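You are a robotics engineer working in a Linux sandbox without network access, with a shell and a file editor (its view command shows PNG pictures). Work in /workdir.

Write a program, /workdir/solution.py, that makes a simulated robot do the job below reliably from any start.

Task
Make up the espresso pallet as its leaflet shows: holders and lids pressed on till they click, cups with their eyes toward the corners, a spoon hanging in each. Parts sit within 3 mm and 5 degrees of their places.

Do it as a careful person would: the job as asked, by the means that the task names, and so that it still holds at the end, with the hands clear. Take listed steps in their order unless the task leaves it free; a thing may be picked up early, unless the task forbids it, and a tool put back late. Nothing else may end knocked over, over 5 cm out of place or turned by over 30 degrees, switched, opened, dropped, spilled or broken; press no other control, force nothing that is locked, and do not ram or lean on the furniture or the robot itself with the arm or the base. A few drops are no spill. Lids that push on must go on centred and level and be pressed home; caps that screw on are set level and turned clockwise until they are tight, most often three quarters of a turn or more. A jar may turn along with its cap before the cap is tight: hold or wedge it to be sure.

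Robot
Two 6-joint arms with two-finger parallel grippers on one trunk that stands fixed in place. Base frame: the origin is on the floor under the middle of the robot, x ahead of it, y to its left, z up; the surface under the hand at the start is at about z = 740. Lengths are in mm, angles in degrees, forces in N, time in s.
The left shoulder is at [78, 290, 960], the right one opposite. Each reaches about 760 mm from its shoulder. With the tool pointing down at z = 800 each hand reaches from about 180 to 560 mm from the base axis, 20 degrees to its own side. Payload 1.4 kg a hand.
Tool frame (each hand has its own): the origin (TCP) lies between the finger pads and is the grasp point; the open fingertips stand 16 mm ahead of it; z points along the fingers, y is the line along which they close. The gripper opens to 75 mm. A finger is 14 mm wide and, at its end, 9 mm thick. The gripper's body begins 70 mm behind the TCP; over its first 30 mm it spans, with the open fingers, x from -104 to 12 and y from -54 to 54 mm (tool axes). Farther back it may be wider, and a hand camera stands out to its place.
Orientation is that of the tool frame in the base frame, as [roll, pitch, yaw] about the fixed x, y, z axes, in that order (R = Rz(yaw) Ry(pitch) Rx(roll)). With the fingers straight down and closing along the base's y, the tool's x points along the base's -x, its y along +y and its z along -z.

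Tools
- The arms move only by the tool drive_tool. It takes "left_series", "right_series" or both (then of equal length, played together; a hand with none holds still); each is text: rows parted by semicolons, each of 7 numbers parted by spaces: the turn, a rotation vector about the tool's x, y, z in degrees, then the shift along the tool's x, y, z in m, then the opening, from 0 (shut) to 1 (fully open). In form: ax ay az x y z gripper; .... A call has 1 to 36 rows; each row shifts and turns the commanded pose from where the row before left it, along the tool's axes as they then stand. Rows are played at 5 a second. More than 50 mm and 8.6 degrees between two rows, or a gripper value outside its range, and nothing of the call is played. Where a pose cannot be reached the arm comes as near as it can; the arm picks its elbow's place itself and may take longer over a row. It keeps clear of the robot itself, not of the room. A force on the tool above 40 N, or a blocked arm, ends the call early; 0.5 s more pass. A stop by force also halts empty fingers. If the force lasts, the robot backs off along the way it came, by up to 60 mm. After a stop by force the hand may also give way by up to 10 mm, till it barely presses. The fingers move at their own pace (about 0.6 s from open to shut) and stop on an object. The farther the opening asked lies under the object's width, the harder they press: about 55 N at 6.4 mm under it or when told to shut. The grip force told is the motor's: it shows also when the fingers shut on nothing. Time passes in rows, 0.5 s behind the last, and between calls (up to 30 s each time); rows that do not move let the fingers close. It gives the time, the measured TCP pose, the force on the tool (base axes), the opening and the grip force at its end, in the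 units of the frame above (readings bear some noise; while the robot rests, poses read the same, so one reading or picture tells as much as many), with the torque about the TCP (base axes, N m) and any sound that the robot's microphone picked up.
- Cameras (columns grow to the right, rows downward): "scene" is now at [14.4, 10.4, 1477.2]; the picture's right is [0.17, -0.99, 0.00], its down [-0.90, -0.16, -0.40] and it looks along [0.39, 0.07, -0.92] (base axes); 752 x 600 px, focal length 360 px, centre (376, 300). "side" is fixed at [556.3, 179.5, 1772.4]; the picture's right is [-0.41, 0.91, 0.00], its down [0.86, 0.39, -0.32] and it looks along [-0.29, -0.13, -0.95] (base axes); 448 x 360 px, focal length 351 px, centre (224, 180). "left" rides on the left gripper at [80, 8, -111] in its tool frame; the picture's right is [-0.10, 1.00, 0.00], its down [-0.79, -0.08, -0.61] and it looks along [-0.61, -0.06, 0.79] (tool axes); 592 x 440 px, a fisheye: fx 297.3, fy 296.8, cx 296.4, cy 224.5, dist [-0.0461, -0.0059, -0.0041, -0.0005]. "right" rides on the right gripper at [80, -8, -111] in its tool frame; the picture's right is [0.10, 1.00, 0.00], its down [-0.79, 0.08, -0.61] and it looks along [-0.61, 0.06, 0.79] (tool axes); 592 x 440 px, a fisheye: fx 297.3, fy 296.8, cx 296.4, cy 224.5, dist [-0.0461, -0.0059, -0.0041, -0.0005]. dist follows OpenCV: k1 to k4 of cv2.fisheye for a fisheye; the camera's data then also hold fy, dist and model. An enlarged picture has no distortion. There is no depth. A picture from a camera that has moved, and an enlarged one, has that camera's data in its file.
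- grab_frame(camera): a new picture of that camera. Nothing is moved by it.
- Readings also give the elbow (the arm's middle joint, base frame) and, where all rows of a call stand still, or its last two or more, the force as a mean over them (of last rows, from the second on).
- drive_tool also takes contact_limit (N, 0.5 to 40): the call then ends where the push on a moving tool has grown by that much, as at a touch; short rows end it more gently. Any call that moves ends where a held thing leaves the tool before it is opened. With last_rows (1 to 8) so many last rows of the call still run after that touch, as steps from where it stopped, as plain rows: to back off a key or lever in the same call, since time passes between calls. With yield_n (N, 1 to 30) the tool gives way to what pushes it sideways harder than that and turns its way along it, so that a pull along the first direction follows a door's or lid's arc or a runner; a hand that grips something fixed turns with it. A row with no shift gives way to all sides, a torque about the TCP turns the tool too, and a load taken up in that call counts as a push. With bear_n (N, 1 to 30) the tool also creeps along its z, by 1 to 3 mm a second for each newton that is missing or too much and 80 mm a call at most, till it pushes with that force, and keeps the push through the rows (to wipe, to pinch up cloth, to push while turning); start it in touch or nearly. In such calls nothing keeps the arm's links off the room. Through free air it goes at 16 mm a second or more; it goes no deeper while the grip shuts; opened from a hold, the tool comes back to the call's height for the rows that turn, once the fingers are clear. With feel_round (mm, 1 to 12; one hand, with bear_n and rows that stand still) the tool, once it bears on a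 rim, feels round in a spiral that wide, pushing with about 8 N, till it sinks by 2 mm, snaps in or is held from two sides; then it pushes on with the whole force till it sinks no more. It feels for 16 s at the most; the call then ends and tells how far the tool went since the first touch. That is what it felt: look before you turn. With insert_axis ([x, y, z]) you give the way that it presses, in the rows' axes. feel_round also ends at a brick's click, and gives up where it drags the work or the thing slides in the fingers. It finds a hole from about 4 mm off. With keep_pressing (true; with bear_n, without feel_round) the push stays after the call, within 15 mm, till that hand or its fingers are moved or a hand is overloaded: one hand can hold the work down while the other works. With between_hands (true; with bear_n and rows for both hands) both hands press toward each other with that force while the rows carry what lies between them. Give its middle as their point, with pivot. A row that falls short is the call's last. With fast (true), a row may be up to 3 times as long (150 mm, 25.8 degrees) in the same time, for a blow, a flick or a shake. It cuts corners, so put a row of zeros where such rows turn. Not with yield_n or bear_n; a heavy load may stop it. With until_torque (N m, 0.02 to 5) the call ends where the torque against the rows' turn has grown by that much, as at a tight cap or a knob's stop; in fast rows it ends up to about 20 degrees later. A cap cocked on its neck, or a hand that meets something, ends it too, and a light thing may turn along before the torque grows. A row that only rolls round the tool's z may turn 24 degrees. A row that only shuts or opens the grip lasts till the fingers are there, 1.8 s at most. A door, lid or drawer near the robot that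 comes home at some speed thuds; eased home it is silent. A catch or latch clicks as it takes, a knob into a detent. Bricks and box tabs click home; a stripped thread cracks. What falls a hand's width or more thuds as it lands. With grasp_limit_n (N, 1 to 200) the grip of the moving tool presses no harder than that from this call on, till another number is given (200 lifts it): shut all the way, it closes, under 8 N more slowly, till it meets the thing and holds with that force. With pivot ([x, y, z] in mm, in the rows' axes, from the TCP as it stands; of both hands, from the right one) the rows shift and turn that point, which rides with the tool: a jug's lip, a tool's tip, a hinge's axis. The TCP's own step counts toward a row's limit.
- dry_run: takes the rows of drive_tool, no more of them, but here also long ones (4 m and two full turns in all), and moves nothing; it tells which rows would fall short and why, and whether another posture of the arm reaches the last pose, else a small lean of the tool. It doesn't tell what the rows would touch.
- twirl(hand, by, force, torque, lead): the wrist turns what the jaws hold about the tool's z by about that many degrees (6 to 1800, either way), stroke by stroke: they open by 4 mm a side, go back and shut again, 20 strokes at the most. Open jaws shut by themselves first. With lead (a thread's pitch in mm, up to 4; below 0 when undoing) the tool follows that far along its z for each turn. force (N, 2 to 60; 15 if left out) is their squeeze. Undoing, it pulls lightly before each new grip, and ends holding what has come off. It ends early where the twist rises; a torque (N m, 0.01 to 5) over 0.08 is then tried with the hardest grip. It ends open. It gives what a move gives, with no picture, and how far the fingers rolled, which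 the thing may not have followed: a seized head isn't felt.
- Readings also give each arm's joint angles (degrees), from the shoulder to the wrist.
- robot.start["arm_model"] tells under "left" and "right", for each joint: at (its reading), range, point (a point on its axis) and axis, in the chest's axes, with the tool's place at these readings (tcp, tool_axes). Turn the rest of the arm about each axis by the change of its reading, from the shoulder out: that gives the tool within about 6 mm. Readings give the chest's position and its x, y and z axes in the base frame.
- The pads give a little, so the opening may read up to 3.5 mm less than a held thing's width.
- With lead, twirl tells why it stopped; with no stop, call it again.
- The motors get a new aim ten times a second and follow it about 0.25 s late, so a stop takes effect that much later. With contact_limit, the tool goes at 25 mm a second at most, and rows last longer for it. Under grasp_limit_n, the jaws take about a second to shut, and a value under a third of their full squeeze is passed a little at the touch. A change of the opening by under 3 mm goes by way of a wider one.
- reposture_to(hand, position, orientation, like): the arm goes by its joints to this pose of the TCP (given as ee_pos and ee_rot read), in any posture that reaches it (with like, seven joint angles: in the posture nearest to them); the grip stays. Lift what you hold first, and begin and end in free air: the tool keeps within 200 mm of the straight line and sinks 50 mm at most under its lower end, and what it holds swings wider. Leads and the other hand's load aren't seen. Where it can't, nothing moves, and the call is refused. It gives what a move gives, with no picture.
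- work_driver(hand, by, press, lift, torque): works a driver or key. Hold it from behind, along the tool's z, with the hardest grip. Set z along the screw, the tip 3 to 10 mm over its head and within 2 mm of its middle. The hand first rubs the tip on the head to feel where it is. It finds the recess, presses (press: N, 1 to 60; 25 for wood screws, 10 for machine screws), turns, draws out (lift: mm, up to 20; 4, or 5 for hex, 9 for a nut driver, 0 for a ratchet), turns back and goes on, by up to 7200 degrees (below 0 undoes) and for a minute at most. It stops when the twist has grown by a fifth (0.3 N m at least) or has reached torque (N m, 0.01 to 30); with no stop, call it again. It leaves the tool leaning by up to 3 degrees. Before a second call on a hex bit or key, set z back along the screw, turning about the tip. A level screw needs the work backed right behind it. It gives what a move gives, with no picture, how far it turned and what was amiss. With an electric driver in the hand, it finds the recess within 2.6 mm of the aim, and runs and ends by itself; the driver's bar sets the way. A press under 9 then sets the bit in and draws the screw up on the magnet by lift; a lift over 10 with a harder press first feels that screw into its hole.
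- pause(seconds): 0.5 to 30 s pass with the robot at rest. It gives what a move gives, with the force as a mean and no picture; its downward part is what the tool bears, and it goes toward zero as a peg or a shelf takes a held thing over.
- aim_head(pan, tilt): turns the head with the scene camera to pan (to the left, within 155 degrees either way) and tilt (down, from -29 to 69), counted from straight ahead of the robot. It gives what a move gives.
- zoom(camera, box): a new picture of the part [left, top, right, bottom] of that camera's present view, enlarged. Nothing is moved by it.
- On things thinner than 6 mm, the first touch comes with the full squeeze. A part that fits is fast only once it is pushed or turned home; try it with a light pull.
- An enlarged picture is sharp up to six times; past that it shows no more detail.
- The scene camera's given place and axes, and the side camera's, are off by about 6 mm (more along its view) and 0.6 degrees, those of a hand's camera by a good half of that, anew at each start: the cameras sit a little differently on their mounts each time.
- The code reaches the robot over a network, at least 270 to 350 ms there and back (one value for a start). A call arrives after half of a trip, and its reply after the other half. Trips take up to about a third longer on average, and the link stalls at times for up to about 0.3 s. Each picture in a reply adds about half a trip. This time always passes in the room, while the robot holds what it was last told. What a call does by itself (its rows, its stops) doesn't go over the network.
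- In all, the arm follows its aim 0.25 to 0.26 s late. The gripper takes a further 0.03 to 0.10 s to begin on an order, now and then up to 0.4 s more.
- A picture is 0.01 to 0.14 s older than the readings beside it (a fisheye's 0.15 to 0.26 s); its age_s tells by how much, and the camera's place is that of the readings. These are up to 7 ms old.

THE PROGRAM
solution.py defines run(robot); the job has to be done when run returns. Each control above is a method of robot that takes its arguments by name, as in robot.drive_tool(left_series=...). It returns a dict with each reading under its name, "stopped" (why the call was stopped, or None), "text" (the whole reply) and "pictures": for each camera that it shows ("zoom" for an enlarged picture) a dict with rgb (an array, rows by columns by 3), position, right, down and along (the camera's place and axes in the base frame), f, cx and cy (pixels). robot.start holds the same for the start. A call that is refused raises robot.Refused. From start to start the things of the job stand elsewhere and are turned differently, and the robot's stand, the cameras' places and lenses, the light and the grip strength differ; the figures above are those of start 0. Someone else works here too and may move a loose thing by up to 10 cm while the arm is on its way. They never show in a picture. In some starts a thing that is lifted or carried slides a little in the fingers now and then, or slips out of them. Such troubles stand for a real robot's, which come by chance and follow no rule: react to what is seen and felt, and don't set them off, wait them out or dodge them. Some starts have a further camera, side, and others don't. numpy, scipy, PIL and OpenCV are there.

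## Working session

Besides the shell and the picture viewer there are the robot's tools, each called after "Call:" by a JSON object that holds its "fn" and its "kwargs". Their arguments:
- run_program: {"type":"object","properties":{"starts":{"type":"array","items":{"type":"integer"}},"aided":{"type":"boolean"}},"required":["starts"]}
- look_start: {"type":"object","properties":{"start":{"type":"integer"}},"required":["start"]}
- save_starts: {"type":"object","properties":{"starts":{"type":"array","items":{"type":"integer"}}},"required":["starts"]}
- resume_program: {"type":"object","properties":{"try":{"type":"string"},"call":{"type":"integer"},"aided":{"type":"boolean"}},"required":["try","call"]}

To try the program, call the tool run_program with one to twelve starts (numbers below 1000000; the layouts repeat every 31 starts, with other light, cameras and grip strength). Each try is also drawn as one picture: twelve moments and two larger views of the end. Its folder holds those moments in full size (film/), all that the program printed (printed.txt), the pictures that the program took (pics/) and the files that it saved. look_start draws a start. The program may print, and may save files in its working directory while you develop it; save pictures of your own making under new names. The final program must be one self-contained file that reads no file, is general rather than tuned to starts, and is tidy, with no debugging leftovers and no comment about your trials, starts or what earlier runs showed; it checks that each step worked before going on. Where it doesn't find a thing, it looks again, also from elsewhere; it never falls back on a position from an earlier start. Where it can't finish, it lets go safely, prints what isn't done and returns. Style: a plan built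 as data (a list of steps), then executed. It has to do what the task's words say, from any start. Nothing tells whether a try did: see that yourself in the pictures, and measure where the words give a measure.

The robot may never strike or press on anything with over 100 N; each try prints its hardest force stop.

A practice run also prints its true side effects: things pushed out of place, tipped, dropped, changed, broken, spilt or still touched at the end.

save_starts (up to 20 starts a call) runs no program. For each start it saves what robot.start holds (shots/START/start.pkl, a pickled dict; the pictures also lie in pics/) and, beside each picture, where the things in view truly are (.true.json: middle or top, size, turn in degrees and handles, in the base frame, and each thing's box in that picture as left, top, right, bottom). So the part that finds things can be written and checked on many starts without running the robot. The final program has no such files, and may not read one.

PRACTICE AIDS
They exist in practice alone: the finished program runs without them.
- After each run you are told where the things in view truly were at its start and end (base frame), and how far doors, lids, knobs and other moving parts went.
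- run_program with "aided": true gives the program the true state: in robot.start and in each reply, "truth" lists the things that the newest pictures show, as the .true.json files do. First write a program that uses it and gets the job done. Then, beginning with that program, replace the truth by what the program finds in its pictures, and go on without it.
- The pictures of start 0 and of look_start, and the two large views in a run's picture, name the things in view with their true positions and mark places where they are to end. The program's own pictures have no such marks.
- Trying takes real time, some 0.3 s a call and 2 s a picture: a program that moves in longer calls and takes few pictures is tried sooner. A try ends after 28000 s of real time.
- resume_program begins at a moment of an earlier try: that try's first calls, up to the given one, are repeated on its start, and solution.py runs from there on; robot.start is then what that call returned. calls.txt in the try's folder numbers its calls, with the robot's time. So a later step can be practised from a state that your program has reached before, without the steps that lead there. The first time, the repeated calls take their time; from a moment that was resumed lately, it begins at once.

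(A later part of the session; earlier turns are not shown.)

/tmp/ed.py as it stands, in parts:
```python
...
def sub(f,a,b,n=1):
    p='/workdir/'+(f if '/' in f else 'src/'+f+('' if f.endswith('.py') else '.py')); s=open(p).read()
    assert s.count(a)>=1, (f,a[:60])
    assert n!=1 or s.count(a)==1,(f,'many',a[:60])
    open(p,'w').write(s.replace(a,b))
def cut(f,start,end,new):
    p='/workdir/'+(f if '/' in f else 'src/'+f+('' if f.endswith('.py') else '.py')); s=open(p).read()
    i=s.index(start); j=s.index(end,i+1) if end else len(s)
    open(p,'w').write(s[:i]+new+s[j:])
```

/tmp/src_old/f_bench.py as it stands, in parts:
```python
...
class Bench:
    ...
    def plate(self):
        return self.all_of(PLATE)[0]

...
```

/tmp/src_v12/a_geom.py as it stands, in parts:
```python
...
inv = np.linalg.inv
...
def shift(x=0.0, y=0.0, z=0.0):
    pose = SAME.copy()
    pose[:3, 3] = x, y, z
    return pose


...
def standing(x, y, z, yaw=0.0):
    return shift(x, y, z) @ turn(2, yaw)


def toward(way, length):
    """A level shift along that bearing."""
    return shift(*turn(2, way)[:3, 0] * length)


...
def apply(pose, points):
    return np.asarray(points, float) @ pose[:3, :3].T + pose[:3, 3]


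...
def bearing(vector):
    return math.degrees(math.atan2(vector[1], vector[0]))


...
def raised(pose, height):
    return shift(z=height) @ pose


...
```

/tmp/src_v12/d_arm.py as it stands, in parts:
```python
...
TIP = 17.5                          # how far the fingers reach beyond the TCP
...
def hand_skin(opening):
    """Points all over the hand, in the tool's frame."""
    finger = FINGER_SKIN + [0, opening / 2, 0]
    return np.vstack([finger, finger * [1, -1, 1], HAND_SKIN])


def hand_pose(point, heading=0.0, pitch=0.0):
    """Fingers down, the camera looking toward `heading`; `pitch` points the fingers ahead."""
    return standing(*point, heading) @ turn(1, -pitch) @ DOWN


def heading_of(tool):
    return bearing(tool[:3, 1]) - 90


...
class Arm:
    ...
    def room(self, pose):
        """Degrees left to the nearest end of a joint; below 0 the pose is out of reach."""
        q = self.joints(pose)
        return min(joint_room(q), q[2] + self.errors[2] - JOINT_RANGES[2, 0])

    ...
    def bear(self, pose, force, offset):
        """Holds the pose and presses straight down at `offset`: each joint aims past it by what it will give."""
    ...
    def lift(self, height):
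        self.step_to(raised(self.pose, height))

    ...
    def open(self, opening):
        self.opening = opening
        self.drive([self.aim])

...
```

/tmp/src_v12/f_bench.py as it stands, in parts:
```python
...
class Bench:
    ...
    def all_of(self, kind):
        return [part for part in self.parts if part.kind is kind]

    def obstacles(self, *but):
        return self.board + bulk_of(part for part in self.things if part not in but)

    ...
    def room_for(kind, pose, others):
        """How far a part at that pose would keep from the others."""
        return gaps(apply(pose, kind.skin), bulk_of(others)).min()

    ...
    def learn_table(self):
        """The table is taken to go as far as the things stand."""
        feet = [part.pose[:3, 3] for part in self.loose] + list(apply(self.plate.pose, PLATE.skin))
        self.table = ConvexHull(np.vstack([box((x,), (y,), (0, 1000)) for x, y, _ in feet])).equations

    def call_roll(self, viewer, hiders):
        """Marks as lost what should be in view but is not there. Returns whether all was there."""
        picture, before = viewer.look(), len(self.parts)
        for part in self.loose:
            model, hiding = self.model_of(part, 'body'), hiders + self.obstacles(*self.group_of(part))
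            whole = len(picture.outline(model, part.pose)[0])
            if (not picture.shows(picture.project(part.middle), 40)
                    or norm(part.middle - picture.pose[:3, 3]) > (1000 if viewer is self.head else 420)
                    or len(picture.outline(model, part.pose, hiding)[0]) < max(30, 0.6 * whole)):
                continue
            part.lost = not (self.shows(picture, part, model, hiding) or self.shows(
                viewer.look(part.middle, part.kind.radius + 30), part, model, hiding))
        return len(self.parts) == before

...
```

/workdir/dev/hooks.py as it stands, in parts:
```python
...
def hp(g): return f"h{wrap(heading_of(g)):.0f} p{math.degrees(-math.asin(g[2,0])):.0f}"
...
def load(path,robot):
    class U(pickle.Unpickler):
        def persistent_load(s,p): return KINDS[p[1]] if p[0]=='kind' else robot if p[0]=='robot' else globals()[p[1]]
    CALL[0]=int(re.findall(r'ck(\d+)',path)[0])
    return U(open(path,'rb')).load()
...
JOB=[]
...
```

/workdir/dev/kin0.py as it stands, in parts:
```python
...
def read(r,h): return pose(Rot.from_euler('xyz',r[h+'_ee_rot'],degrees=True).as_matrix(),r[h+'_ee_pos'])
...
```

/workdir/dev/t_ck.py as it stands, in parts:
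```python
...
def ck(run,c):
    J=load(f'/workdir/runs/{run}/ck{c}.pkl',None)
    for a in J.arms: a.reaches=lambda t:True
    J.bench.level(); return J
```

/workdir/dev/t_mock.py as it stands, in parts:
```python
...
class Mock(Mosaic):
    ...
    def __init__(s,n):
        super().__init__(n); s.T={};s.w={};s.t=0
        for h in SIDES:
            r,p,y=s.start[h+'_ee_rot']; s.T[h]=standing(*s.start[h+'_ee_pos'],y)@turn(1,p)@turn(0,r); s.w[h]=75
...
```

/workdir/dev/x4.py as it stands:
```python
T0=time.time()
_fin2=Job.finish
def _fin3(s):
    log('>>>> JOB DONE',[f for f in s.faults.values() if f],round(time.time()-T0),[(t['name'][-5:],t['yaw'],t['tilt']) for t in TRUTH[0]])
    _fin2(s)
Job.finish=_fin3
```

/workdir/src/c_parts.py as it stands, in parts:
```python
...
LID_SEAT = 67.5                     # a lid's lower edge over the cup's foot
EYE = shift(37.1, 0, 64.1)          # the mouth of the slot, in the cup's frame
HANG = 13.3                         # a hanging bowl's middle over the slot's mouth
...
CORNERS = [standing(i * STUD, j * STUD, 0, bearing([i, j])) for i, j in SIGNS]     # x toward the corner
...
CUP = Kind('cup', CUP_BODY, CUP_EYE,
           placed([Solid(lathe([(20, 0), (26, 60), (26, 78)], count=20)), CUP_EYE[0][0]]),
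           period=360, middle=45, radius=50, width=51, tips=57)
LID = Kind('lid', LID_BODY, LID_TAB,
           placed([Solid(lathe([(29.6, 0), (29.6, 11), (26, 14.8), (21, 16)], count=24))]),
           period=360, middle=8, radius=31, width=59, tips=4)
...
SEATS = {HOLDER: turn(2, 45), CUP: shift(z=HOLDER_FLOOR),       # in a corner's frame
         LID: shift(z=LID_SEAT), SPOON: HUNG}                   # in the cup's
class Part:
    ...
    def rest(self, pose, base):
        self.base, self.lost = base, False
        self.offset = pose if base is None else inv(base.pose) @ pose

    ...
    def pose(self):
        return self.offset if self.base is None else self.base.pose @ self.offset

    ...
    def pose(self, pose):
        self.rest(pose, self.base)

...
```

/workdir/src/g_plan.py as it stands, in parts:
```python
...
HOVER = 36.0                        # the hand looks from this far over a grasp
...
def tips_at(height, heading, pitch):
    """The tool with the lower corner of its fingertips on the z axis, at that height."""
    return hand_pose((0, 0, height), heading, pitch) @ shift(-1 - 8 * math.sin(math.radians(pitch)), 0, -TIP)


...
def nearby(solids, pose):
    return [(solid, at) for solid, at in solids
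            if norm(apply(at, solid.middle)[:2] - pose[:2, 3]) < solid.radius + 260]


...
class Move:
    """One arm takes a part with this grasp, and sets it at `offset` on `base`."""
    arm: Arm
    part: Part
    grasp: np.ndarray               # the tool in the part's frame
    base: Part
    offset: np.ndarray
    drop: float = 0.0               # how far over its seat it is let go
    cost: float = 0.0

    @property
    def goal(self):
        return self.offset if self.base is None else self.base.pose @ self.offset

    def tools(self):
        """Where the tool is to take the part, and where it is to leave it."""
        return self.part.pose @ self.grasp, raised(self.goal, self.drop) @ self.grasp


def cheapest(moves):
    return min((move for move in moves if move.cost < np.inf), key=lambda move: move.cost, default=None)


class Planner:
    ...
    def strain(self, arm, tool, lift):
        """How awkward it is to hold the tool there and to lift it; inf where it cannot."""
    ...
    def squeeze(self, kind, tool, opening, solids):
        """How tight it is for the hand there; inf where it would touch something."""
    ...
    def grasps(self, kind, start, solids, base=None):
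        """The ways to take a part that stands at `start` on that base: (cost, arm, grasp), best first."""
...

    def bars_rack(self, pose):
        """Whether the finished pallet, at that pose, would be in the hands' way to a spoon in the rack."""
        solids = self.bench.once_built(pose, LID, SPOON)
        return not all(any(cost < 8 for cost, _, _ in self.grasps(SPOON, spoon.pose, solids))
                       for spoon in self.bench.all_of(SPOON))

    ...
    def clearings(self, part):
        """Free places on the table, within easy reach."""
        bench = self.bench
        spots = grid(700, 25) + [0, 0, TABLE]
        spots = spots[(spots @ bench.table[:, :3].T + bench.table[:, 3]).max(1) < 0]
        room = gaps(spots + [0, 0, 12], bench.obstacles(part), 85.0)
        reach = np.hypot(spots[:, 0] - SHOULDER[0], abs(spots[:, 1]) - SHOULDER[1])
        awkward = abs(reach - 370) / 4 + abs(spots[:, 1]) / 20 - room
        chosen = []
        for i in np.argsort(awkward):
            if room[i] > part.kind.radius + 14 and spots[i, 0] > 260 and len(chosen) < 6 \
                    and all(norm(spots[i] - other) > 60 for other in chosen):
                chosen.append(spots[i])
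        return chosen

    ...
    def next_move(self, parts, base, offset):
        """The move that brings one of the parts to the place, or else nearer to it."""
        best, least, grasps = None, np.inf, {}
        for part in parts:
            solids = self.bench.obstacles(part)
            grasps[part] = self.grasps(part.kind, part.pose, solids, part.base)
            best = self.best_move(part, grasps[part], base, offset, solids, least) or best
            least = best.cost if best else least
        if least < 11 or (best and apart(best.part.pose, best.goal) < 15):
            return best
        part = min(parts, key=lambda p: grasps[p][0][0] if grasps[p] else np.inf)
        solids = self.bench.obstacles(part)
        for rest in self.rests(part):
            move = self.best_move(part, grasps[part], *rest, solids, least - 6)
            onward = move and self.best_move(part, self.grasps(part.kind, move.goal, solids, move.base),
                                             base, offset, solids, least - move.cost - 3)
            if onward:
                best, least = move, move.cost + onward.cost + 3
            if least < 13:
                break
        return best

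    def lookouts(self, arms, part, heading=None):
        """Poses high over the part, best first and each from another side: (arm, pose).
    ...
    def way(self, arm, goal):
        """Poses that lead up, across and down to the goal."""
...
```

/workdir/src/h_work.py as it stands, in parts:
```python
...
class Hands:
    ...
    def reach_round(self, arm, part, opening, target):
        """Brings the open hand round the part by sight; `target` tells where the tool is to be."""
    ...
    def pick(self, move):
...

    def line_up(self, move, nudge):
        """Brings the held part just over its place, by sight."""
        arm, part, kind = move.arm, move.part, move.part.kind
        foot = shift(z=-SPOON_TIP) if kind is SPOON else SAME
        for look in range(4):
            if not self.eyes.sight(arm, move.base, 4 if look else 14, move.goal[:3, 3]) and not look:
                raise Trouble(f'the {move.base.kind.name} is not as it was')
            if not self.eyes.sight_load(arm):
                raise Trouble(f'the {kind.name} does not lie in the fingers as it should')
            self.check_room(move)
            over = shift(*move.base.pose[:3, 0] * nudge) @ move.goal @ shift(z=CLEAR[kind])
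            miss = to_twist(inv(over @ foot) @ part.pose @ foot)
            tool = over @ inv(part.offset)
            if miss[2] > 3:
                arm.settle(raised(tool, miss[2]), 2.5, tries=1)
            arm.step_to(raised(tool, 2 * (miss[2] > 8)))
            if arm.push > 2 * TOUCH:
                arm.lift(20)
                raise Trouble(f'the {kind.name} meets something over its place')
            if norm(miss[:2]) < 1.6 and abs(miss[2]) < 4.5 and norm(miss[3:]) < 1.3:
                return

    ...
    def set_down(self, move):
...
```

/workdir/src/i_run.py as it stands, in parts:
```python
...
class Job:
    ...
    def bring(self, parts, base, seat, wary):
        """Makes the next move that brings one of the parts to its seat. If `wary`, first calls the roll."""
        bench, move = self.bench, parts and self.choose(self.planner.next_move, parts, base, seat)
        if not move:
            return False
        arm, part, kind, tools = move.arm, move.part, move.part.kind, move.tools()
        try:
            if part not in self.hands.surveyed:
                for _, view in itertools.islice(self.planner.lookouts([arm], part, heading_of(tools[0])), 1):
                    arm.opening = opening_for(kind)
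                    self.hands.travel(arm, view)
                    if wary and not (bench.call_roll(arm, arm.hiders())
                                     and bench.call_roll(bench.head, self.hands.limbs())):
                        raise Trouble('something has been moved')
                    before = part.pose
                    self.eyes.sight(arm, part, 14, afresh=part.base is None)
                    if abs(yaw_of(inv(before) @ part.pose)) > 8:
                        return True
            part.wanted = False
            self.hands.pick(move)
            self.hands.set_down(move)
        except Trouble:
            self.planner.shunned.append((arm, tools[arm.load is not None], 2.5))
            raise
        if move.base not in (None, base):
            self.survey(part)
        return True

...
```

```bash
cd /workdir; cp -r src /tmp/src_v13; cat > /tmp/e.py <<'E'
exec(open('/workdir/dev/ed.py').read())
sub('g_plan.py',"""    cost: float = 0.0

    @property
    def goal""","""    cost: float = 0.0
    dragged: bool = False           # it is drawn along the table, not gripped

    @property
    def goal""")
sub('g_plan.py',"""    def bars_rack(self, pose):""",'''    def best_drag(self, lids):
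        """The best move that draws one of the lids nearer, with the shut fingertips on its top, or None."""
        bench, moves = self.bench, []
        for lid, arm, swing, pitch, nearer in itertools.product(lids, self.arms, (0, 12, -12, 25, -25),
                                                                (38, 45, 48, 51), (8, 14, 20)):
            heading = bearing(lid.middle - arm.shoulder) + swing
            tool = shift(*lid.pose[:3, 3]) @ toward(heading, -nearer) @ tips_at(LID_TOP, heading, pitch)
            cost = pitch / 7 + nearer / 7 + self.strain(arm, tool, HOVER)
            solids, others = nearby(bench.obstacles(lid), tool), [part for part in bench.parts if part is not lid]
            for length in range(0, 81, 20):
                motion = toward(heading, -length)
                if cost == np.inf or self.squeeze(LID, motion @ tool, 0, solids) == np.inf:
                    break
                if length and not (bench.on_table((motion @ lid.pose)[:3, 3], 10)
                                   and bench.room_for(LID, motion @ lid.pose, others) > 12):
                    break
                if length > 20:
                    moves.append(Move(arm, lid, inv(lid.pose) @ tool, None, motion @ lid.pose,
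                                      cost=cost - length / 20, dragged=True))
        return cheapest(moves)

    def bars_rack(self, pose):''')
sub('g_plan.py',"""        spots = spots[(spots @ bench.table[:, :3].T + bench.table[:, 3]).max(1) < 0]
""","""        spots = spots[bench.on_table(spots)]
""")
sub('g_plan.py',"""            if least < 13:
                break
        return best
""","""            if least < 13:
                break
        return best or self.best_drag([p for p in parts if p.kind is LID and p.base is None and not grasps[p]])
""")
sub('f_bench.py',"""    def call_roll(self, viewer, hiders):""",'''    def on_table(self, points, spare=0.0):
        """Whether the points are known to be over the table, or within `spare` of that."""
        return (points @ self.table[:, :3].T + self.table[:, 3]).max(-1) < spare

    def call_roll(self, viewer, hiders):''')
sub('c_parts.py',"""EYE = shift(37.1""","""LID_TOP = 15.0
EYE = shift(37.1""")
sub('h_work.py',"""    def line_up(self, move, nudge):""",'''    def drag(self, move):
        """Draws a lid that is too far to grip along the table, with the shut fingertips bearing on its top."""
        arm, lid = move.arm, move.part
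        self.reach_round(arm, lid, 0, lambda: raised(move.tools()[0], 4))
        start, motion = move.tools()[0], shift(*(move.goal - lid.pose)[:2, 3], 0)
        for tool in (start, motion @ start):
            arm.bear(tool, 5, shift(z=TIP))
        lid.pose = motion @ lid.pose
        arm.lift(HOVER)

    def line_up(self, move, nudge):''')
sub('i_run.py',"""            self.hands.pick(move)
            self.hands.set_down(move)
""","""            if move.dragged:
                self.planner.shunned.append((arm, tools[0], 1))
                self.hands.drag(move)
            else:
                self.hands.pick(move)
                self.hands.set_down(move)
""")
E
cat dev/ed.py; python3 /tmp/e.py; cat dev/lib.py | head -30; export OMP_NUM_THREADS=1 OPENBLAS_NUM_THREADS=1; cat > /tmp/r.py <<'E'
exec(open('/workdir/dev/t_ck.py').read())
print=builtins.print
J=ck('026_start19',282); B=J.bench; Pn=J.planner
for a in J.arms: a.read=hand_pose((260,470*a.side,1000),20*a.side)
for c,p in zip(range(4),B.all_of(CUP)): p.rest(B.plate.pose@CORNERS[c]@SEATS[CUP],B.plate)
lids=B.all_of(LID)
for cup in B.all_of(CUP):
  for k in range(4):
    t=time.process_time()
    m=Pn.next_move([l for l in lids if not l.wanted],cup,SEATS[LID])
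    if not m: print('none'); break
    T=m.tools()[0]; sk=hand_skin(0); P=apply(T,sk)
    print(m.dragged,m.arm.name,m.part.pose[:2,3],hp(T),m.goal[:3,3],round(m.cost,1),'room',round(m.arm.room(T),1),'cam',round(P[sk[:,2]<-25,2].min()-740), 'tip',apply(T,[0,0,TIP]),round(time.process_time()-t,1))
    v=next(Pn.lookouts([m.arm],m.part,heading_of(T)),None); print('  view',v and (v[1][:3,3],hp(v[1])))
    if v: Pn.way(m.arm,v[1]); m.arm.read=v[1]
    Pn.way(m.arm,raised(T,HOVER+4))
    m.part.rest(m.goal,m.base)
    if m.base: m.part.wanted=True; break
E
timeout 400 python3 /tmp/r.py
```

```text
import re
def sub(f,a,b,n=1):
    p='/workdir/'+(f if '/' in f else 'src/'+f+('' if f.endswith('.py') else '.py')); s=open(p).read()
    assert s.count(a)>=1, (f,a[:60])
    assert n!=1 or s.count(a)==1,(f,'many',a[:60])
    open(p,'w').write(s.replace(a,b))
def cut(f,start,end,new):
    p='/workdir/'+(f if '/' in f else 'src/'+f+('' if f.endswith('.py') else '.py')); s=open(p).read()
    i=s.index(start); j=s.index(end,i+1) if end else len(s)
    open(p,'w').write(s[:i]+new+s[j:])
import sys,pickle,glob,json,time; sys.path.insert(0,'/workdir/dev')
from mont import mont
for _f in sorted(glob.glob('/workdir/src/[a-z]_*.py')): exec(compile(open(_f).read(),_f,'exec'))
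np.set_printoptions(precision=2,suppress=True,linewidth=170)
def draw(P,model,pose,hiders=(),up=1,im=None,col=(255,0,0),rad=14):
    if im is None: im=cv2.resize(P.image.clip(0,255).astype(np.uint8),None,fx=up,fy=up,interpolation=cv2.INTER_CUBIC)
    pts=P.outline(model,pose,hiders)[0]
    for q in P.project(apply(pose,pts)): cv2.circle(im,tuple(int(round(((v+.5)*up-.5)*16)) for v in q),rad,col,-1,cv2.LINE_AA,4)
    return im
def crop(P,im,X,size,up=1,out=440,flip=True):
    c=(P.project(np.array(X,float))+.5)*up; w=size*P.scale_at(np.array(X,float))*up/2
    M=np.array([[out/2/w,0,out/2-c[0]*out/2/w],[0,out/2/w,out/2-c[1]*out/2/w]]); im=cv2.warpAffine(im,M,(out,out),flags=cv2.INTER_LINEAR)
    return im[::-1,::-1] if flip else im
class Fake:
    def __init__(s,n): s.start=pickle.load(open(f'/workdir/shots/{n}/start.pkl','rb'))
def truth(n):
    seen={}
    for f in glob.glob(f'/workdir/shots/{n}/pics/*.true.json'):
        for t in json.load(open(f))['things']: seen[(t['name'],tuple(t['centre']))]=t
    return list(seen.values())
def loadpic(f):
    p=json.load(open(f.replace('.png','.json'))); p['rgb']=cv2.imread(f)[...,::-1].copy(); return Picture(p)
class Mosaic:
    def __init__(s,n):
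        s.start=pickle.load(open(f'/workdir/shots/{n}/start.pkl','rb')); s.S=json.load(open(f'/workdir/mosaic/{n}.json')); s.M=cv2.imread(f'/workdir/mosaic/{n}.jpg')[...,::-1].copy(); s.im=cv2.imread(f'/workdir/mosaic/{n}_scene.png')[...,::-1].copy(); s.calls=0
    def grab_frame(s,camera): s.calls+=1; return {'pictures':{'scene':dict(s.S,rgb=s.im)}}
    def zoom(s,camera,box):
        s.calls+=1; l,t,r,b=box; k=min(752/(r-l),600/(b-t)); cx=376+k*(s.S['cx']-(l+r)/2); cy=300+k*(s.S['cy']-(t+b)/2); q=k/6
        A=np.array([[q,0,cx-.5-q*(6*s.S['cx']-.5)],[0,q,cy-.5-q*(6*s.S['cy']-.5)]])
        M=s.M if q>0.7 else cv2.GaussianBlur(s.M,(0,0),0.35/q)
False right [ 639.2 -106.8] h25 p31 [475.7   8.  839.5] 5.8 room 16.3 cam 44 tip [ 643.2 -104.9  746.6] 0.4
  view (array([ 582.7, -133.2,  865. ]), 'h25 p40')
False right [ 535.4 -158.7] h-5 p8 [443.8 -71.8 839.5] 3.8 room 27.9 cam 52 tip [ 537.5 -158.8  744.3] 0.3
  view (array([ 526.2, -157.9,  865. ]), 'h-5 p12')
True right [716.7 -51.3] h21 p51 [660.6 -72.6 740. ] 7.2 room 11.2 cam 14 tip [713.5 -52.6 760.6] 0.3
  view (array([636.7, -81.7, 865. ]), 'h21 p55')
False right [660.6 -72.6] h23 p45 [ 275. -125.  740.] 6.3 room 35.1 cam 18 tip [664.9 -70.7 748.7] 4.7
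  view (array([603.2, -97.1, 865. ]), 'h23 p40')
False left [ 275. -125.] h-90 p8 [395.9  40.  839.5] 3.6 room 39.9 cam 52 tip [ 275.  -127.1  744.3] 0.6
  view (array([ 275. , -115.8,  865. ]), 'h-90 p12')
True left [744.8  69.2] h-19 p51 [669.   94.8 740. ] 8.0 room 10.5 cam 14 tip [730.2  74.2 760.6] 0.2
  view (array([663.7,  96.6, 865. ]), 'h-19 p55')
False left [669.   94.8] h-50 p45 [363.9 -39.9 839.5] 12.4 room 26.3 cam 18 tip [672.1  91.2 748.7] 0.1
  view (array([628.8, 142.6, 865. ]), 'h-50 p40')
```

```bash
cd /workdir; cat dev/t_mock.py; cat dev/build.py
```

```text
# control-flow test: an ideal robot, no pictures
exec(open('/workdir/dev/lib.py').read())
import os,random
from scipy.spatial.transform import Rotation as Ro
os.makedirs('/tmp/mock',exist_ok=True); os.chdir('/tmp/mock')
n=int(sys.argv[1]); rnd=random.Random(int(sys.argv[2])); PT=float(sys.argv[3])
class Mock(Mosaic):
    class Refused(Exception): pass
    def __init__(s,n):
        super().__init__(n); s.T={};s.w={};s.t=0
        for h in SIDES:
            r,p,y=s.start[h+'_ee_rot']; s.T[h]=standing(*s.start[h+'_ee_pos'],y)@turn(1,p)@turn(0,r); s.w[h]=75
    def reply(s,text=''):
        d={'stopped':None,'text':text,'t':s.t}
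        for h,T in s.T.items():
            d.update({h+'_ee_pos':T[:3,3].tolist(),h+'_ee_rot':Ro.from_matrix(T[:3,:3]).as_euler('xyz',True).tolist(),h+'_grip_width':s.w[h],h+'_ft_force':[0,0,0],h+'_elbow':[100,300*SIDES[h],1200]})
        return d
    def pause(s,seconds): return s.reply()
    def dry_run(s,**k): return {'text':'ok'}
    def drive_tool(s,**k):
        h='left' if 'left_series' in k else 'right'; J=JOB[0]; arm=[a for a in J.arms if a.name==h][0]; text=''
        for row in k[h+'_series'].split(';'):
            v=np.array(row.split(),float); assert norm(v[3:6])<=.05 and norm(v[:3])<=8.6; s.T[h]=s.T[h]@from_twist(np.r_[v[3:6]*1000,v[:3]]); s.t+=.2
        if v[6]>0: s.w[h]=v[6]*75
        elif arm.load is None: s.w[h]=min(J.bench.parts,key=lambda p:norm(apply(p.pose,[0,0,p.kind.tips+14])-s.T[h][:3,3])).kind.width-1
        if arm.load and arm.load.kind in(HOLDER,LID) and 'contact_limit' in k: text='heard: snap'
        return s.reply(text)
def prepare(J):
    B=J.bench; L=pickle.load(open(f'/workdir/mosaic/{n}.pkl','rb'))
    t=[t for t in truth(n) if 'plate' in t['name']][0]['centre']; d=shift(*(np.array(t[:2])-L[0][1][:2,3]))
    for nm,p in L:
        if nm!='spoon': next(q for q in B.things if q.lost and q.kind.name==nm).rest(d@p,None)
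    B.learn_table(); B.plate.seat=B.plate.pose
    for a in J.arms: J.hands.park(a)
Job.prepare=prepare
def refit(s,arm,part,picture,frame,reach,doubt,afresh,variants=None):
    part.marks_seen=True
    if afresh and part.kind is SPOON: part.offset=part.seat@shift(z=-HANG)@turn(rnd.randrange(2),rnd.gauss(0,2.5))@shift(z=HANG)
    if afresh and part.kind is CUP and part.base: part.offset=part.offset@turn(2,rnd.gauss(0,1.6))
    return True
def sight_load(s,arm,give=0,lifted=True):
    if rnd.random()<PT: raise Trouble('mock trouble %d'%rnd.randrange(99))
    return True
def sight_spoon(s,arm,part,afresh): return refit(s,arm,part,None,None,0,0,afresh)
Eyes.sight_spoon=sight_spoon
Eyes.refit=refit; Eyes.sight_load=sight_load; Eyes.stays=lambda *a:True; Eyes.strays=lambda *a:0; Arm.look=lambda *a:None; Bench.call_roll=lambda *a:True
def search(s,*a):
    for p in s.things: p.lost=False
Bench.search=search; Head.look=lambda *a:None
exec(open('/workdir/dev/hooks.py').read()); save=lambda J:None
run(Mock(n))
import sys,glob
src=''.join(open(f).read() for f in sorted(glob.glob('/workdir/src/[a-z]_*.py')))
for f in sys.argv[1:]: src+='\n'+open(f).read()
open('/workdir/solution.py','w').write(src.rstrip('\n')+'\n')
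```

Call:
{"fn": "save_starts", "kwargs": {"starts": [19]}}

```text
shots/19: start.pkl, pics/000_scene.true.json, pics/000_right.true.json, pics/000_left.true.json, pics/000_side.true.json
```

```bash
cd /workdir; export OMP_NUM_THREADS=1 OPENBLAS_NUM_THREADS=1; python3 - <<'E' > /tmp/mock19.py
s=open('/workdir/dev/t_mock.py').read()
s=s.replace("super().__init__(n)","s.start=pickle.load(open('/workdir/shots/19/start.pkl','rb'))")
a=s.index("    B=J.bench; L=pickle"); b=s.index("    B.learn_table()")
s=s[:a]+"""    B=J.bench
    L=[('plate',420,-16,767,-22),('holder',187,-194,740,12),('holder',260,-200,740,12),('holder',230,-100,740,12),('holder',330,-200,740,12),('cup',685,144,740,36),('cup',584,227,740,-58),('cup',628,90,740,136),('cup',512,122,740,-54),('lid',535,-159,740,0),('lid',639,-107,740,0),('lid',717,-51,740,0),('lid',745,69,740,0),('leaflet',665,-202,740,-46),('rack',434,-257,740,-39)]
    for nm,*p in L: next(q for q in B.things if q.lost and q.kind.name==nm).rest(standing(*p),None)
"""+s[b:]
print(s)
E
timeout 300 python3 /tmp/mock19.py 19 1 0.0 | tail; grep '====\|!!\|bear' /tmp/mock/log.txt | cut -c1-170 | head -70
```

```text
[183] Trouble with the lid at corner 1: no lid can be brought there.
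[186] Trouble with the lid at corner 1: no lid can be brought there.
[188] Trouble with the lid at corner 1: no lid can be brought there.
[190] Stopped: the lid at corner 1 could not be placed.
[192] Not done: the lid at corner 1 is not in place; the spoon at corner 1 is not in place; the spoon at corner 2 is not in place; the spoon at corner 3 is not in place; the sp
[2] choose ==== move right holder [330. -200.] h-45 p16 -> [476. 7.8 767. ] H45 base plate drop 0 cost 3.9 t7.0000000000000036 cpu4 
[16] choose ==== move right holder [260. -200.] h-75 p-0 -> [443.8 -72. 767. ] H15 base plate drop 0 cost 3.6 t29.799999999999926 cpu7 
[30] choose ==== move right holder [230. -100.] h-15 p-8 -> [396.2 40. 767. ] H165 base plate drop 0 cost 4.7 t51.60000000000019 cpu8 
[47] choose ==== move right holder [187. -194.] h-15 p-24 -> [364. -39.8 767. ] H165 base plate drop 0 cost 5.3 t74.80000000000052 cpu9 
[63] choose ==== move left cup [512. 122.] h135 p8 -> [364. -39.8 772. ] H0 base plate drop 0 cost 3.7 t102.40000000000092 cpu11 
[77] choose ==== move left cup [584. 227.] h165 p-0 -> [396.2 40. 772. ] H-60 base plate drop 0 cost 5.5 t133.20000000000098 cpu13 
[91] choose ==== move left cup [628. 90.] h-150 p38 -> [350. -175. 740.] H-60 base None drop 0 cost 5.0 t159.79999999999947 cpu15 
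[102] choose ==== move right cup [350. -175.] h-165 p-0 -> [443.8 -72. 772. ] H150 base plate drop 0 cost 3.3 t178.3999999999984 cpu15 
[117] choose ==== move left cup [685. 144.] h-45 p45 -> [476. 7.8 772. ] H0 base plate drop 0 cost 12.7 t214.59999999999636 cpu17 
[131] choose ==== move right lid [535. -159.] h90 p-8 -> [364. -39.8 839.5] H90 base cup drop 0 cost 6.6 t244.79999999999464 cpu18 
[147] choose ==== move right lid [639. -107.] h15 p31 -> [396.2 40. 839.5] H15 base cup drop 0 cost 6.4 t278.79999999999274 cpu20 
[162] choose ==== move right lid [717. -51.] h21 p51 -> [660.9 -72.3 740. ] H21 base None drop 0.0 cost 6.9 t309.99999999999096 cpu22 
[167] bear 5 F [0, 0, 0] off [-19. -7.1 -22.3 -2.1 5.5 0. ]
[168] bear 5 F [0, 0, 0] off [-19.1 -7.1 -20.7 -2. 5.4 0. ]
[169] choose ==== move right lid [660.9 -72.3] h30 p38 -> [443.8 -72. 839.5] H30 base cup drop 0 cost 8.8 t324.19999999999015 cpu23 
[183] choose ==== None 
[183] !! Trouble with the lid at corner 1: no lid can be brought there.
[186] choose ==== None 
[186] !! Trouble with the lid at corner 1: no lid can be brought there.
[188] choose ==== None 
[188] !! Trouble with the lid at corner 1: no lid can be brought there.
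[190] !! Stopped: the lid at corner 1 could not be placed.
[192] !! Not done: the lid at corner 1 is not in place; the spoon at corner 1 is not in place; the spoon at corner 2 is not in place; the spoon at corner 3 is not in plac
```

```bash
cd /workdir; export OMP_NUM_THREADS=1 OPENBLAS_NUM_THREADS=1; cat >> /tmp/mock19.py <<'E'
J=JOB[0]; B=J.bench; Pn=J.planner; lid=[l for l in B.all_of(LID) if l.base is None][0]; print=builtins.print
print(lid.pose[:3,3])
for arm in J.arms:
  for pitch in (48,51,53):
    for nearer in (14,20,23):
        heading=bearing(lid.middle-arm.shoulder)
        tool = shift(*lid.pose[:3, 3]) @ toward(heading, -nearer) @ tips_at(LID_TOP, heading, pitch)
        print(arm.name,pitch,nearer,round(arm.room(tool),1),round(arm.room(raised(tool,36)),1),Pn.strain(arm,tool,HOVER),[Pn.squeeze(LID,toward(heading,-l)@tool,0,B.obstacles(lid)) for l in (0,40,80)],[B.on_table((toward(heading,-l)@lid.pose)[:3,3],10) for l in (20,40,80)])
E
timeout 300 python3 /tmp/mock19.py 19 1 0.0 | tail -19 | sed 's/np\.//g'
```

```text
[745.  69. 740.]
left 48 14 -9.0 -9.0 inf [float64(0.5333333333333333), float64(0.5333333333333333), float64(0.5333333333333333)] [True_, True_, True_]
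left 48 20 -9.0 -9.0 inf [float64(0.5333333333333333), float64(0.5333333333333333), float64(0.5333333333333333)] [True_, True_, True_]
left 48 23 -9.0 -9.0 inf [float64(0.5333333333333333), float64(0.5333333333333333), float64(0.5333333333333333)] [True_, True_, True_]
left 51 14 -9.0 -9.0 inf [float64(0.8581793266093991), float64(0.8581793266093991), float64(0.8581793266093991)] [True_, True_, True_]
left 51 20 -0.8 -5.4 inf [float64(0.8581793266093991), float64(0.8581793266093991), float64(0.8581793266093991)] [True_, True_, True_]
left 51 23 5.8 3.9 3.4237312670366116 [float64(0.8581793266093991), float64(0.8581793266093991), float64(0.8581793266093991)] [True_, True_, True_]
left 53 14 1.4 -0.4 inf [float64(1.8417736594196865), float64(1.8417736594196865), float64(1.8417736594196865)] [True_, True_, True_]
left 53 20 11.3 10.5 1.7637509353273741 [float64(1.8417736594196865), float64(1.8417736594196865), float64(1.8417736594196865)] [True_, True_, True_]
left 53 23 14.8 14.1 1.3496567753107496 [float64(1.8417736594196865), float64(1.8417736594196865), float64(1.8417736594196865)] [True_, True_, True_]
right 48 14 -9.0 -9.0 inf [float64(0.5333333333333333), float64(0.5333333333333333), float64(1.545681034181271)] [True_, True_, True_]
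right 48 20 -9.0 -9.0 inf [float64(0.5333333333333333), float64(0.5333333333333333), inf] [True_, True_, True_]
right 48 23 -9.0 -9.0 inf [float64(0.5333333333333333), float64(0.5333333333333333), inf] [True_, True_, True_]
right 51 14 -9.0 -9.0 inf [float64(0.8581793266093991), float64(0.8581793266093991), inf] [True_, True_, True_]
right 51 20 -9.0 -9.0 inf [float64(0.8581793266093991), float64(0.8581793266093991), inf] [True_, True_, True_]
right 51 23 -9.0 -9.0 inf [float64(0.8581793266093991), float64(0.8581793266093991), inf] [True_, True_, True_]
right 53 14 -9.0 -9.0 inf [float64(1.8417736594196865), float64(1.8417736594196865), inf] [True_, True_, True_]
right 53 20 -9.0 -9.0 inf [float64(1.8417736594196865), float64(1.8417736594196865), inf] [True_, True_, True_]
right 53 23 -9.0 -9.0 inf [float64(1.8417736594196865), float64(1.8417736594196865), inf] [True_, True_, True_]
```

```bash
cd /workdir; export OMP_NUM_THREADS=1 OPENBLAS_NUM_THREADS=1; cat > /tmp/e.py <<'E'
exec(open('/workdir/dev/ed.py').read())
cut('g_plan.py',"        bench, moves = self.bench, []\n        for lid, arm, swing","        return cheapest(moves)",'''        bench, moves = self.bench, []
        for lid, arm, swing, pitch, nearer in itertools.product(lids, self.arms, (0, 12, -12, 25, -25),
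                                                                (38, 45, 48, 51, 53), (8, 14, 20)):
            heading = bearing(lid.middle - arm.shoulder) + swing
            tool = shift(*lid.pose[:3, 3]) @ toward(heading, -nearer) @ tips_at(LID_TOP, heading, pitch)
            cost = pitch / 7 + nearer / 10 + self.strain(arm, tool, HOVER)
            solids, others = nearby(bench.obstacles(lid), tool), [part for part in bench.parts if part is not lid]
            for length in range(0, 81, 20) if cost < np.inf else ():
                motion = toward(heading, -length)
                goal, tight = motion @ lid.pose, self.squeeze(LID, motion @ tool, 0, solids)
                if tight == np.inf or not bench.on_table(goal[:3, 3], 10) or bench.room_for(LID, goal, others) < 6:
                    break
                if length > 20:
                    moves.append(Move(arm, lid, inv(lid.pose) @ tool, None, goal, 0, cost + tight - length / 20, True))
''')
E
python3 /tmp/e.py; sed -i '/^J=JOB\[0\]; B=J.bench; Pn/,$d' /tmp/mock19.py; timeout 300 python3 /tmp/mock19.py 19 1 0.0 | tail; grep '====\|!!\|bear' /tmp/mock/log.txt | cut -c1-170 | sed -n '10,30p'
```

```text
[359] The pallet is made up.
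[131] choose ==== move right lid [535. -159.] h90 p-8 -> [364. -39.8 839.5] H90 base cup drop 0 cost 6.6 t244.79999999999464 cpu19 
[147] choose ==== move right lid [639. -107.] h15 p31 -> [396.2 40. 839.5] H15 base cup drop 0 cost 6.4 t278.79999999999274 cpu22 
[162] choose ==== move right lid [717. -51.] h21 p51 -> [660.9 -72.3 740. ] H21 base None drop 0 cost 7.5 t309.99999999999096 cpu25 
[167] bear 5 F [0, 0, 0] off [-19. -7.1 -22.3 -2.1 5.5 0. ]
[168] bear 5 F [0, 0, 0] off [-19.1 -7.1 -20.7 -2. 5.4 0. ]
[169] choose ==== move right lid [660.9 -72.3] h30 p38 -> [443.8 -72. 839.5] H30 base cup drop 0 cost 8.8 t324.19999999999015 cpu26 
[183] choose ==== move left lid [745. 69.] h-19 p53 -> [669.2 94.6 740. ] H-19 base None drop 0 cost 9.2 t347.5999999999888 cpu28 
[189] bear 5 F [0, 0, 0] off [-19.4 6.5 -23.6 1.9 5.8 -0. ]
[190] bear 5 F [0, 0, 0] off [-19.6 6.5 -21.5 1.9 5.7 -0. ]
[191] choose ==== move left lid [669.2 94.6] h-15 p38 -> [476. 7.8 839.5] H-15 base cup drop 0 cost 8.5 t368.59999999998763 cpu29 
[205] choose ==== move right spoon [422. -271.8] h0 p31 -> [510.1 22.4 849.4] H0 base cup drop 8 cost 23.6 t391.39999999998633 cpu32 
[235] choose ==== move right spoon [398.1 -301.3] h0 p-8 -> [382.4 74.4 849.4] H-180 base cup drop 8 cost 7.9 t430.5999999999841 cpu33 
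[265] choose ==== move right spoon [446. -242.2] h0 p8 -> [458.1 -106.2 849.4] H-180 base cup drop 15 cost 7.0 t464.3999999999822 cpu36 
[295] choose ==== move right spoon [469.9 -212.7] h0 p8 -> [329.8 -54.1 849.4] H-180 base cup drop 15 cost 5.7 t492.99999999998056 cpu38 
[329] choose ==== shove left lid [396.2 40. ] h-180 p8 -> [396.2 40. 839.5] H-67 base None drop 0 cost 2.5 t539.1999999999856 cpu44 
[339] choose ==== straddle left spoon [381. 72.8] h-90 p8 -> [380.6 73.6 849.4] H-90 base cup drop 0 cost 3.4 t552.7999999999887 cpu45 
[359] !! The pallet is made up.
```

```bash
cd /workdir; ls dev/CK 2>/dev/null; python3 dev/build.py dev/hooks.py dev/x4.py; python3 -m py_compile solution.py && echo ok; rm -rf /tmp/src_v13; cp -r src /tmp/src_v13
```

```text
ok
```

Call:
{"fn": "run_program", "kwargs": {"starts": [50,52,22,23]}}

```text
start 50: the program ran to its end; ended at 437 s after 230 calls; force stops 0; side effects: none; picture: runs/028_start50/film.png
truly, at the start (base frame, mm): pallet plate middle [414.0, -17.0, 756.0], turned -22.0 degrees; espresso cup middle [509.0, 120.0, 779.0], turned -54.0 degrees; mocha spoon middle [462.0, -208.0, 789.0], turned 141.0 degrees; espresso cup middle [580.0, 225.0, 779.0], turned -58.0 degrees; mocha spoon middle [438.0, -237.0, 789.0], turned 141.0 degrees; espresso cup middle [614.0, 101.0, 779.0], turned 136.0 degrees; mocha spoon middle [414.0, -267.0, 789.0], turned 141.0 degrees; espresso cup middle [682.0, 153.0, 779.0], turned 36.0 degrees; mocha spoon middle [390.0, -296.0, 789.0], turned 141.0 degrees; cup holder middle [236.0, -112.0, 752.0], turned -171.0 degrees; espresso lid middle [732.0, 74.0, 748.0], turned 113.0 degrees; cup holder middle [181.0, -191.0, 752.0], turned -167.0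 degrees; espresso lid middle [705.0, -46.0, 748.0], turned -110.0 degrees; cup holder middle [262.0, -249.0, 752.0], turned 55.0 degrees; espresso lid middle [629.0, -101.0, 748.0], turned 55.0 degrees; cup holder middle [347.0, -208.0, 752.0], turned -139.0 degrees
truly, at the end (base frame, mm): pallet plate middle [413.0, -17.0, 756.0], turned -21.0 degrees; espresso cup middle [509.0, 120.0, 779.0], turned -54.0 degrees; mocha spoon middle [462.0, -208.0, 789.0], turned 141.0 degrees; espresso cup middle [580.0, 225.0, 779.0], turned -58.0 degrees; mocha spoon middle [438.0, -237.0, 789.0], turned 141.0 degrees; espresso cup middle [614.0, 101.0, 779.0], turned 136.0 degrees; mocha spoon middle [414.0, -267.0, 789.0], turned 141.0 degrees; espresso cup middle [682.0, 153.0, 779.0], turned 36.0 degrees; mocha spoon middle [390.0, -296.0, 789.0], turned 141.0 degrees; cup holder middle [389.0, 39.0, 780.0], turned -111.0 degrees; espresso lid middle [732.0, 74.0, 748.0], turned 113.0 degrees; cup holder middle [172.0, -193.0, 752.0], turned -168.0 degrees; espresso lid middle [705.0, -46.0, 748.0], turned -110.0 degrees; cup holder middle [469.0, 7.0, 780.0], turned 159.0 degrees; espresso lid middle [629.0, -101.0, 748.0], turned 55.0 degrees; cup holder middle [438.0, -73.0, 780.0], turned 69.0 degrees
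[206] Trouble with the holder at corner 4: the holder does not lie in the fingers as it should.
[217] Trouble with the holder at corner 4: the right arm was stopped: out of reach.
[220] Trouble with the holder at corner 4: the right arm was stopped: out of reach.
[223] Trouble with the holder at corner 4: the right arm was stopped: out of reach.
[226] Stopped: the right arm was stopped: out of reach.
[229] The right arm could not be taken away: the right arm was stopped: out of reach.
[229] Not done: the holder at corner 4 is not in place; the cup at corner 1 is not in place; the cup at corner 2 is not in place; the cup at corner 3 is not in place; the cup a

start 52: the program ran to its end; ended at 1865 s after 1010 calls; force stops 0; side effects: none; picture: runs/028_start52/film.png
truly, at the start (base frame, mm): pallet plate middle [368.0, 158.0, 756.0], turned -90.0 degrees; espresso cup middle [519.0, 102.0, 779.0], turned -101.0 degrees; mocha spoon middle [549.0, 17.0, 789.0], turned -176.0 degrees; espresso cup middle [310.0, 414.0, 779.0], turned 32.0 degrees; mocha spoon middle [552.0, -21.0, 789.0], turned -176.0 degrees; espresso cup middle [358.0, 303.0, 779.0], turned -44.0 degrees; mocha spoon middle [555.0, -59.0, 789.0], turned -176.0 degrees; espresso cup middle [401.0, 401.0, 779.0], turned -95.0 degrees; mocha spoon middle [558.0, -97.0, 789.0], turned -176.0 degrees; cup holder middle [312.0, -13.0, 752.0], turned -61.0 degrees; espresso lid middle [537.0, 434.0, 748.0], turned 177.0 degrees; cup holder middle [327.0, -130.0, 752.0], turned -112.0 degrees; espresso lid middle [515.0, 344.0, 748.0], turned 162.0 degrees; cup holder middle [535.0, -182.0, 752.0], turned 100.0 degrees; espresso lid middle [559.0, 222.0, 748.0], turned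 179.0 degrees; cup holder middle [428.0, -108.0, 752.0], turned 119.0 degrees
truly, at the end (base frame, mm): pallet plate middle [368.0, 157.0, 756.0], turned -90.0 degrees; espresso cup middle [416.0, 205.0, 811.0], turned 45.0 degrees; mocha spoon middle [297.0, 225.0, 823.0], turned 138.0 degrees; espresso cup middle [417.0, 110.0, 811.0], turned -44.0 degrees; mocha spoon middle [297.0, 85.0, 823.0], turned -136.0 degrees; espresso cup middle [319.0, 204.0, 811.0], turned 136.0 degrees; mocha spoon middle [437.0, 227.0, 823.0], turned 46.0 degrees; espresso cup middle [318.0, 107.0, 811.0], turned -134.0 degrees; mocha spoon middle [436.0, 90.0, 823.0], turned 137.0 degrees; cup holder middle [410.0, 200.0, 780.0], turned -1.0 degrees; espresso lid middle [325.0, 199.0, 847.0], turned 136.0 degrees; cup holder middle [411.0, 114.0, 780.0], turned -90.0 degrees; espresso lid middle [324.0, 113.0, 847.0], turned -134.0 degrees; cup holder middle [325.0, 114.0, 780.0], turned 179.0 degrees; espresso lid middle [410.0, 199.0, 847.0], turned 47.0 degrees; cup holder middle [324.0, 200.0, 780.0], turned 90.0 degrees
[649] Trouble with the spoon at corner 1: the spoon does not come out of the cup.
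[1009] The pallet is made up.

start 22: the program ran to its end; ended at 2087 s after 1192 calls; force stops 0; side effects: none; picture: runs/028_start22/film.png
truly, at the start (base frame, mm): pallet plate middle [369.0, 59.0, 756.0], turned -87.0 degrees; espresso cup middle [278.0, 213.0, 779.0], turned -167.0 degrees; mocha spoon middle [580.0, -61.0, 789.0], turned -178.0 degrees; espresso cup middle [283.0, 311.0, 779.0], turned -128.0 degrees; mocha spoon middle [582.0, -99.0, 789.0], turned -178.0 degrees; espresso cup middle [459.0, 220.0, 779.0], turned -158.0 degrees; mocha spoon middle [583.0, -137.0, 789.0], turned -178.0 degrees; espresso cup middle [714.0, 305.0, 779.0], turned 12.0 degrees; mocha spoon middle [585.0, -175.0, 789.0], turned -178.0 degrees; cup holder middle [302.0, -103.0, 752.0], turned -63.0 degrees; espresso lid middle [461.0, 315.0, 748.0], turned -155.0 degrees; cup holder middle [406.0, -189.0, 752.0], turned -168.0 degrees; espresso lid middle [569.0, 134.0, 748.0], turned 109.0 degrees; cup holder middle [503.0, -329.0, 752.0], turned -117.0 degrees; espresso lid middle [394.0, -88.0, 748.0], turned -103.0 degrees; cup holder middle [328.0, -233.0, 752.0], turned 91.0 degrees
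truly, at the end (base frame, mm): pallet plate middle [369.0, 58.0, 756.0], turned -87.0 degrees; espresso cup middle [319.0, 104.0, 811.0], turned 138.0 degrees; mocha spoon middle [297.0, 125.0, 823.0], turned 138.0 degrees; espresso cup middle [322.0, 7.0, 811.0], turned -133.0 degrees; mocha spoon middle [302.0, -15.0, 823.0], turned -133.0 degrees; espresso cup middle [414.0, 109.0, 811.0], turned 49.0 degrees; mocha spoon middle [432.0, 129.0, 823.0], turned -130.0 degrees; espresso cup middle [421.0, 12.0, 811.0], turned -43.0 degrees; mocha spoon middle [441.0, -7.0, 823.0], turned 138.0 degrees; cup holder middle [410.0, 104.0, 780.0], turned 3.0 degrees; espresso lid middle [326.0, 99.0, 847.0], turned 138.0 degrees; cup holder middle [414.0, 18.0, 780.0], turned -177.0 degrees; espresso lid middle [409.0, 103.0, 847.0], turned 49.0 degrees; cup holder middle [329.0, 13.0, 780.0], turned -87.0 degrees; espresso lid middle [328.0, 13.0, 847.0], turned -133.0 degrees; cup holder middle [324.0, 99.0, 780.0], turned 93.0 degrees
[1191] The pallet is made up.

start 23: the program ran to its end; ended at 421 s after 208 calls; force stops 0; side effects: none; picture: runs/028_start23/film.png
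truly, at the start (base frame, mm): pallet plate middle [434.0, -35.0, 756.0], turned -139.0 degrees; espresso cup middle [482.0, 135.0, 779.0], turned -38.0 degrees; mocha spoon middle [491.0, -222.0, 789.0], turned 120.0 degrees; espresso cup middle [552.0, 204.0, 779.0], turned 16.0 degrees; mocha spoon middle [459.0, -241.0, 789.0], turned 120.0 degrees; espresso cup middle [608.0, 91.0, 779.0], turned -156.0 degrees; mocha spoon middle [426.0, -261.0, 789.0], turned 120.0 degrees; espresso cup middle [671.0, 181.0, 779.0], turned -97.0 degrees; mocha spoon middle [393.0, -280.0, 789.0], turned 120.0 degrees; cup holder middle [433.0, -437.0, 752.0], turned -159.0 degrees; espresso lid middle [734.0, 62.0, 748.0], turned 131.0 degrees; cup holder middle [160.0, -187.0, 752.0], turned -109.0 degrees; espresso lid middle [696.0, -42.0, 748.0], turned 77.0 degrees; cup holder middle [271.0, -97.0, 752.0], turned 79.0 degrees; espresso lid middle [634.0, -113.0, 748.0], turned 58.0 degrees; cup holder middle [319.0, -332.0, 752.0], turned -74.0 degrees
truly, at the end (base frame, mm): pallet plate middle [433.0, -36.0, 756.0], turned -139.0 degrees; espresso cup middle [482.0, 135.0, 779.0], turned -38.0 degrees; mocha spoon middle [491.0, -222.0, 789.0], turned 120.0 degrees; espresso cup middle [552.0, 204.0, 779.0], turned 16.0 degrees; mocha spoon middle [459.0, -241.0, 789.0], turned 120.0 degrees; espresso cup middle [608.0, 91.0, 779.0], turned -156.0 degrees; mocha spoon middle [426.0, -261.0, 789.0], turned 120.0 degrees; espresso cup middle [671.0, 181.0, 779.0], turned -97.0 degrees; mocha spoon middle [393.0, -280.0, 789.0], turned 120.0 degrees; cup holder middle [494.0, -40.0, 780.0], turned -139.0 degrees; espresso lid middle [734.0, 62.0, 748.0], turned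 131.0 degrees; cup holder middle [160.0, -187.0, 752.0], turned -109.0 degrees; espresso lid middle [696.0, -42.0, 748.0], turned 77.0 degrees; cup holder middle [429.0, -96.0, 780.0], turned 41.0 degrees; espresso lid middle [634.0, -113.0, 748.0], turned 58.0 degrees; cup holder middle [438.0, 25.0, 780.0], turned 130.0 degrees
[124] Trouble with the holder at corner 1: the holder is not where it was.
[195] Trouble with the holder at corner 3: no holder can be brought there.
[199] Trouble with the holder at corner 3: no holder can be brought there.
[202] Trouble with the holder at corner 3: no holder can be brought there.
[205] Stopped: the holder at corner 3 could not be placed.
[207] Not done: the holder at corner 3 is not in place; the cup at corner 1 is not in place; the cup at corner 2 is not in place; the cup at corner 3 is not in place; the cup a
```

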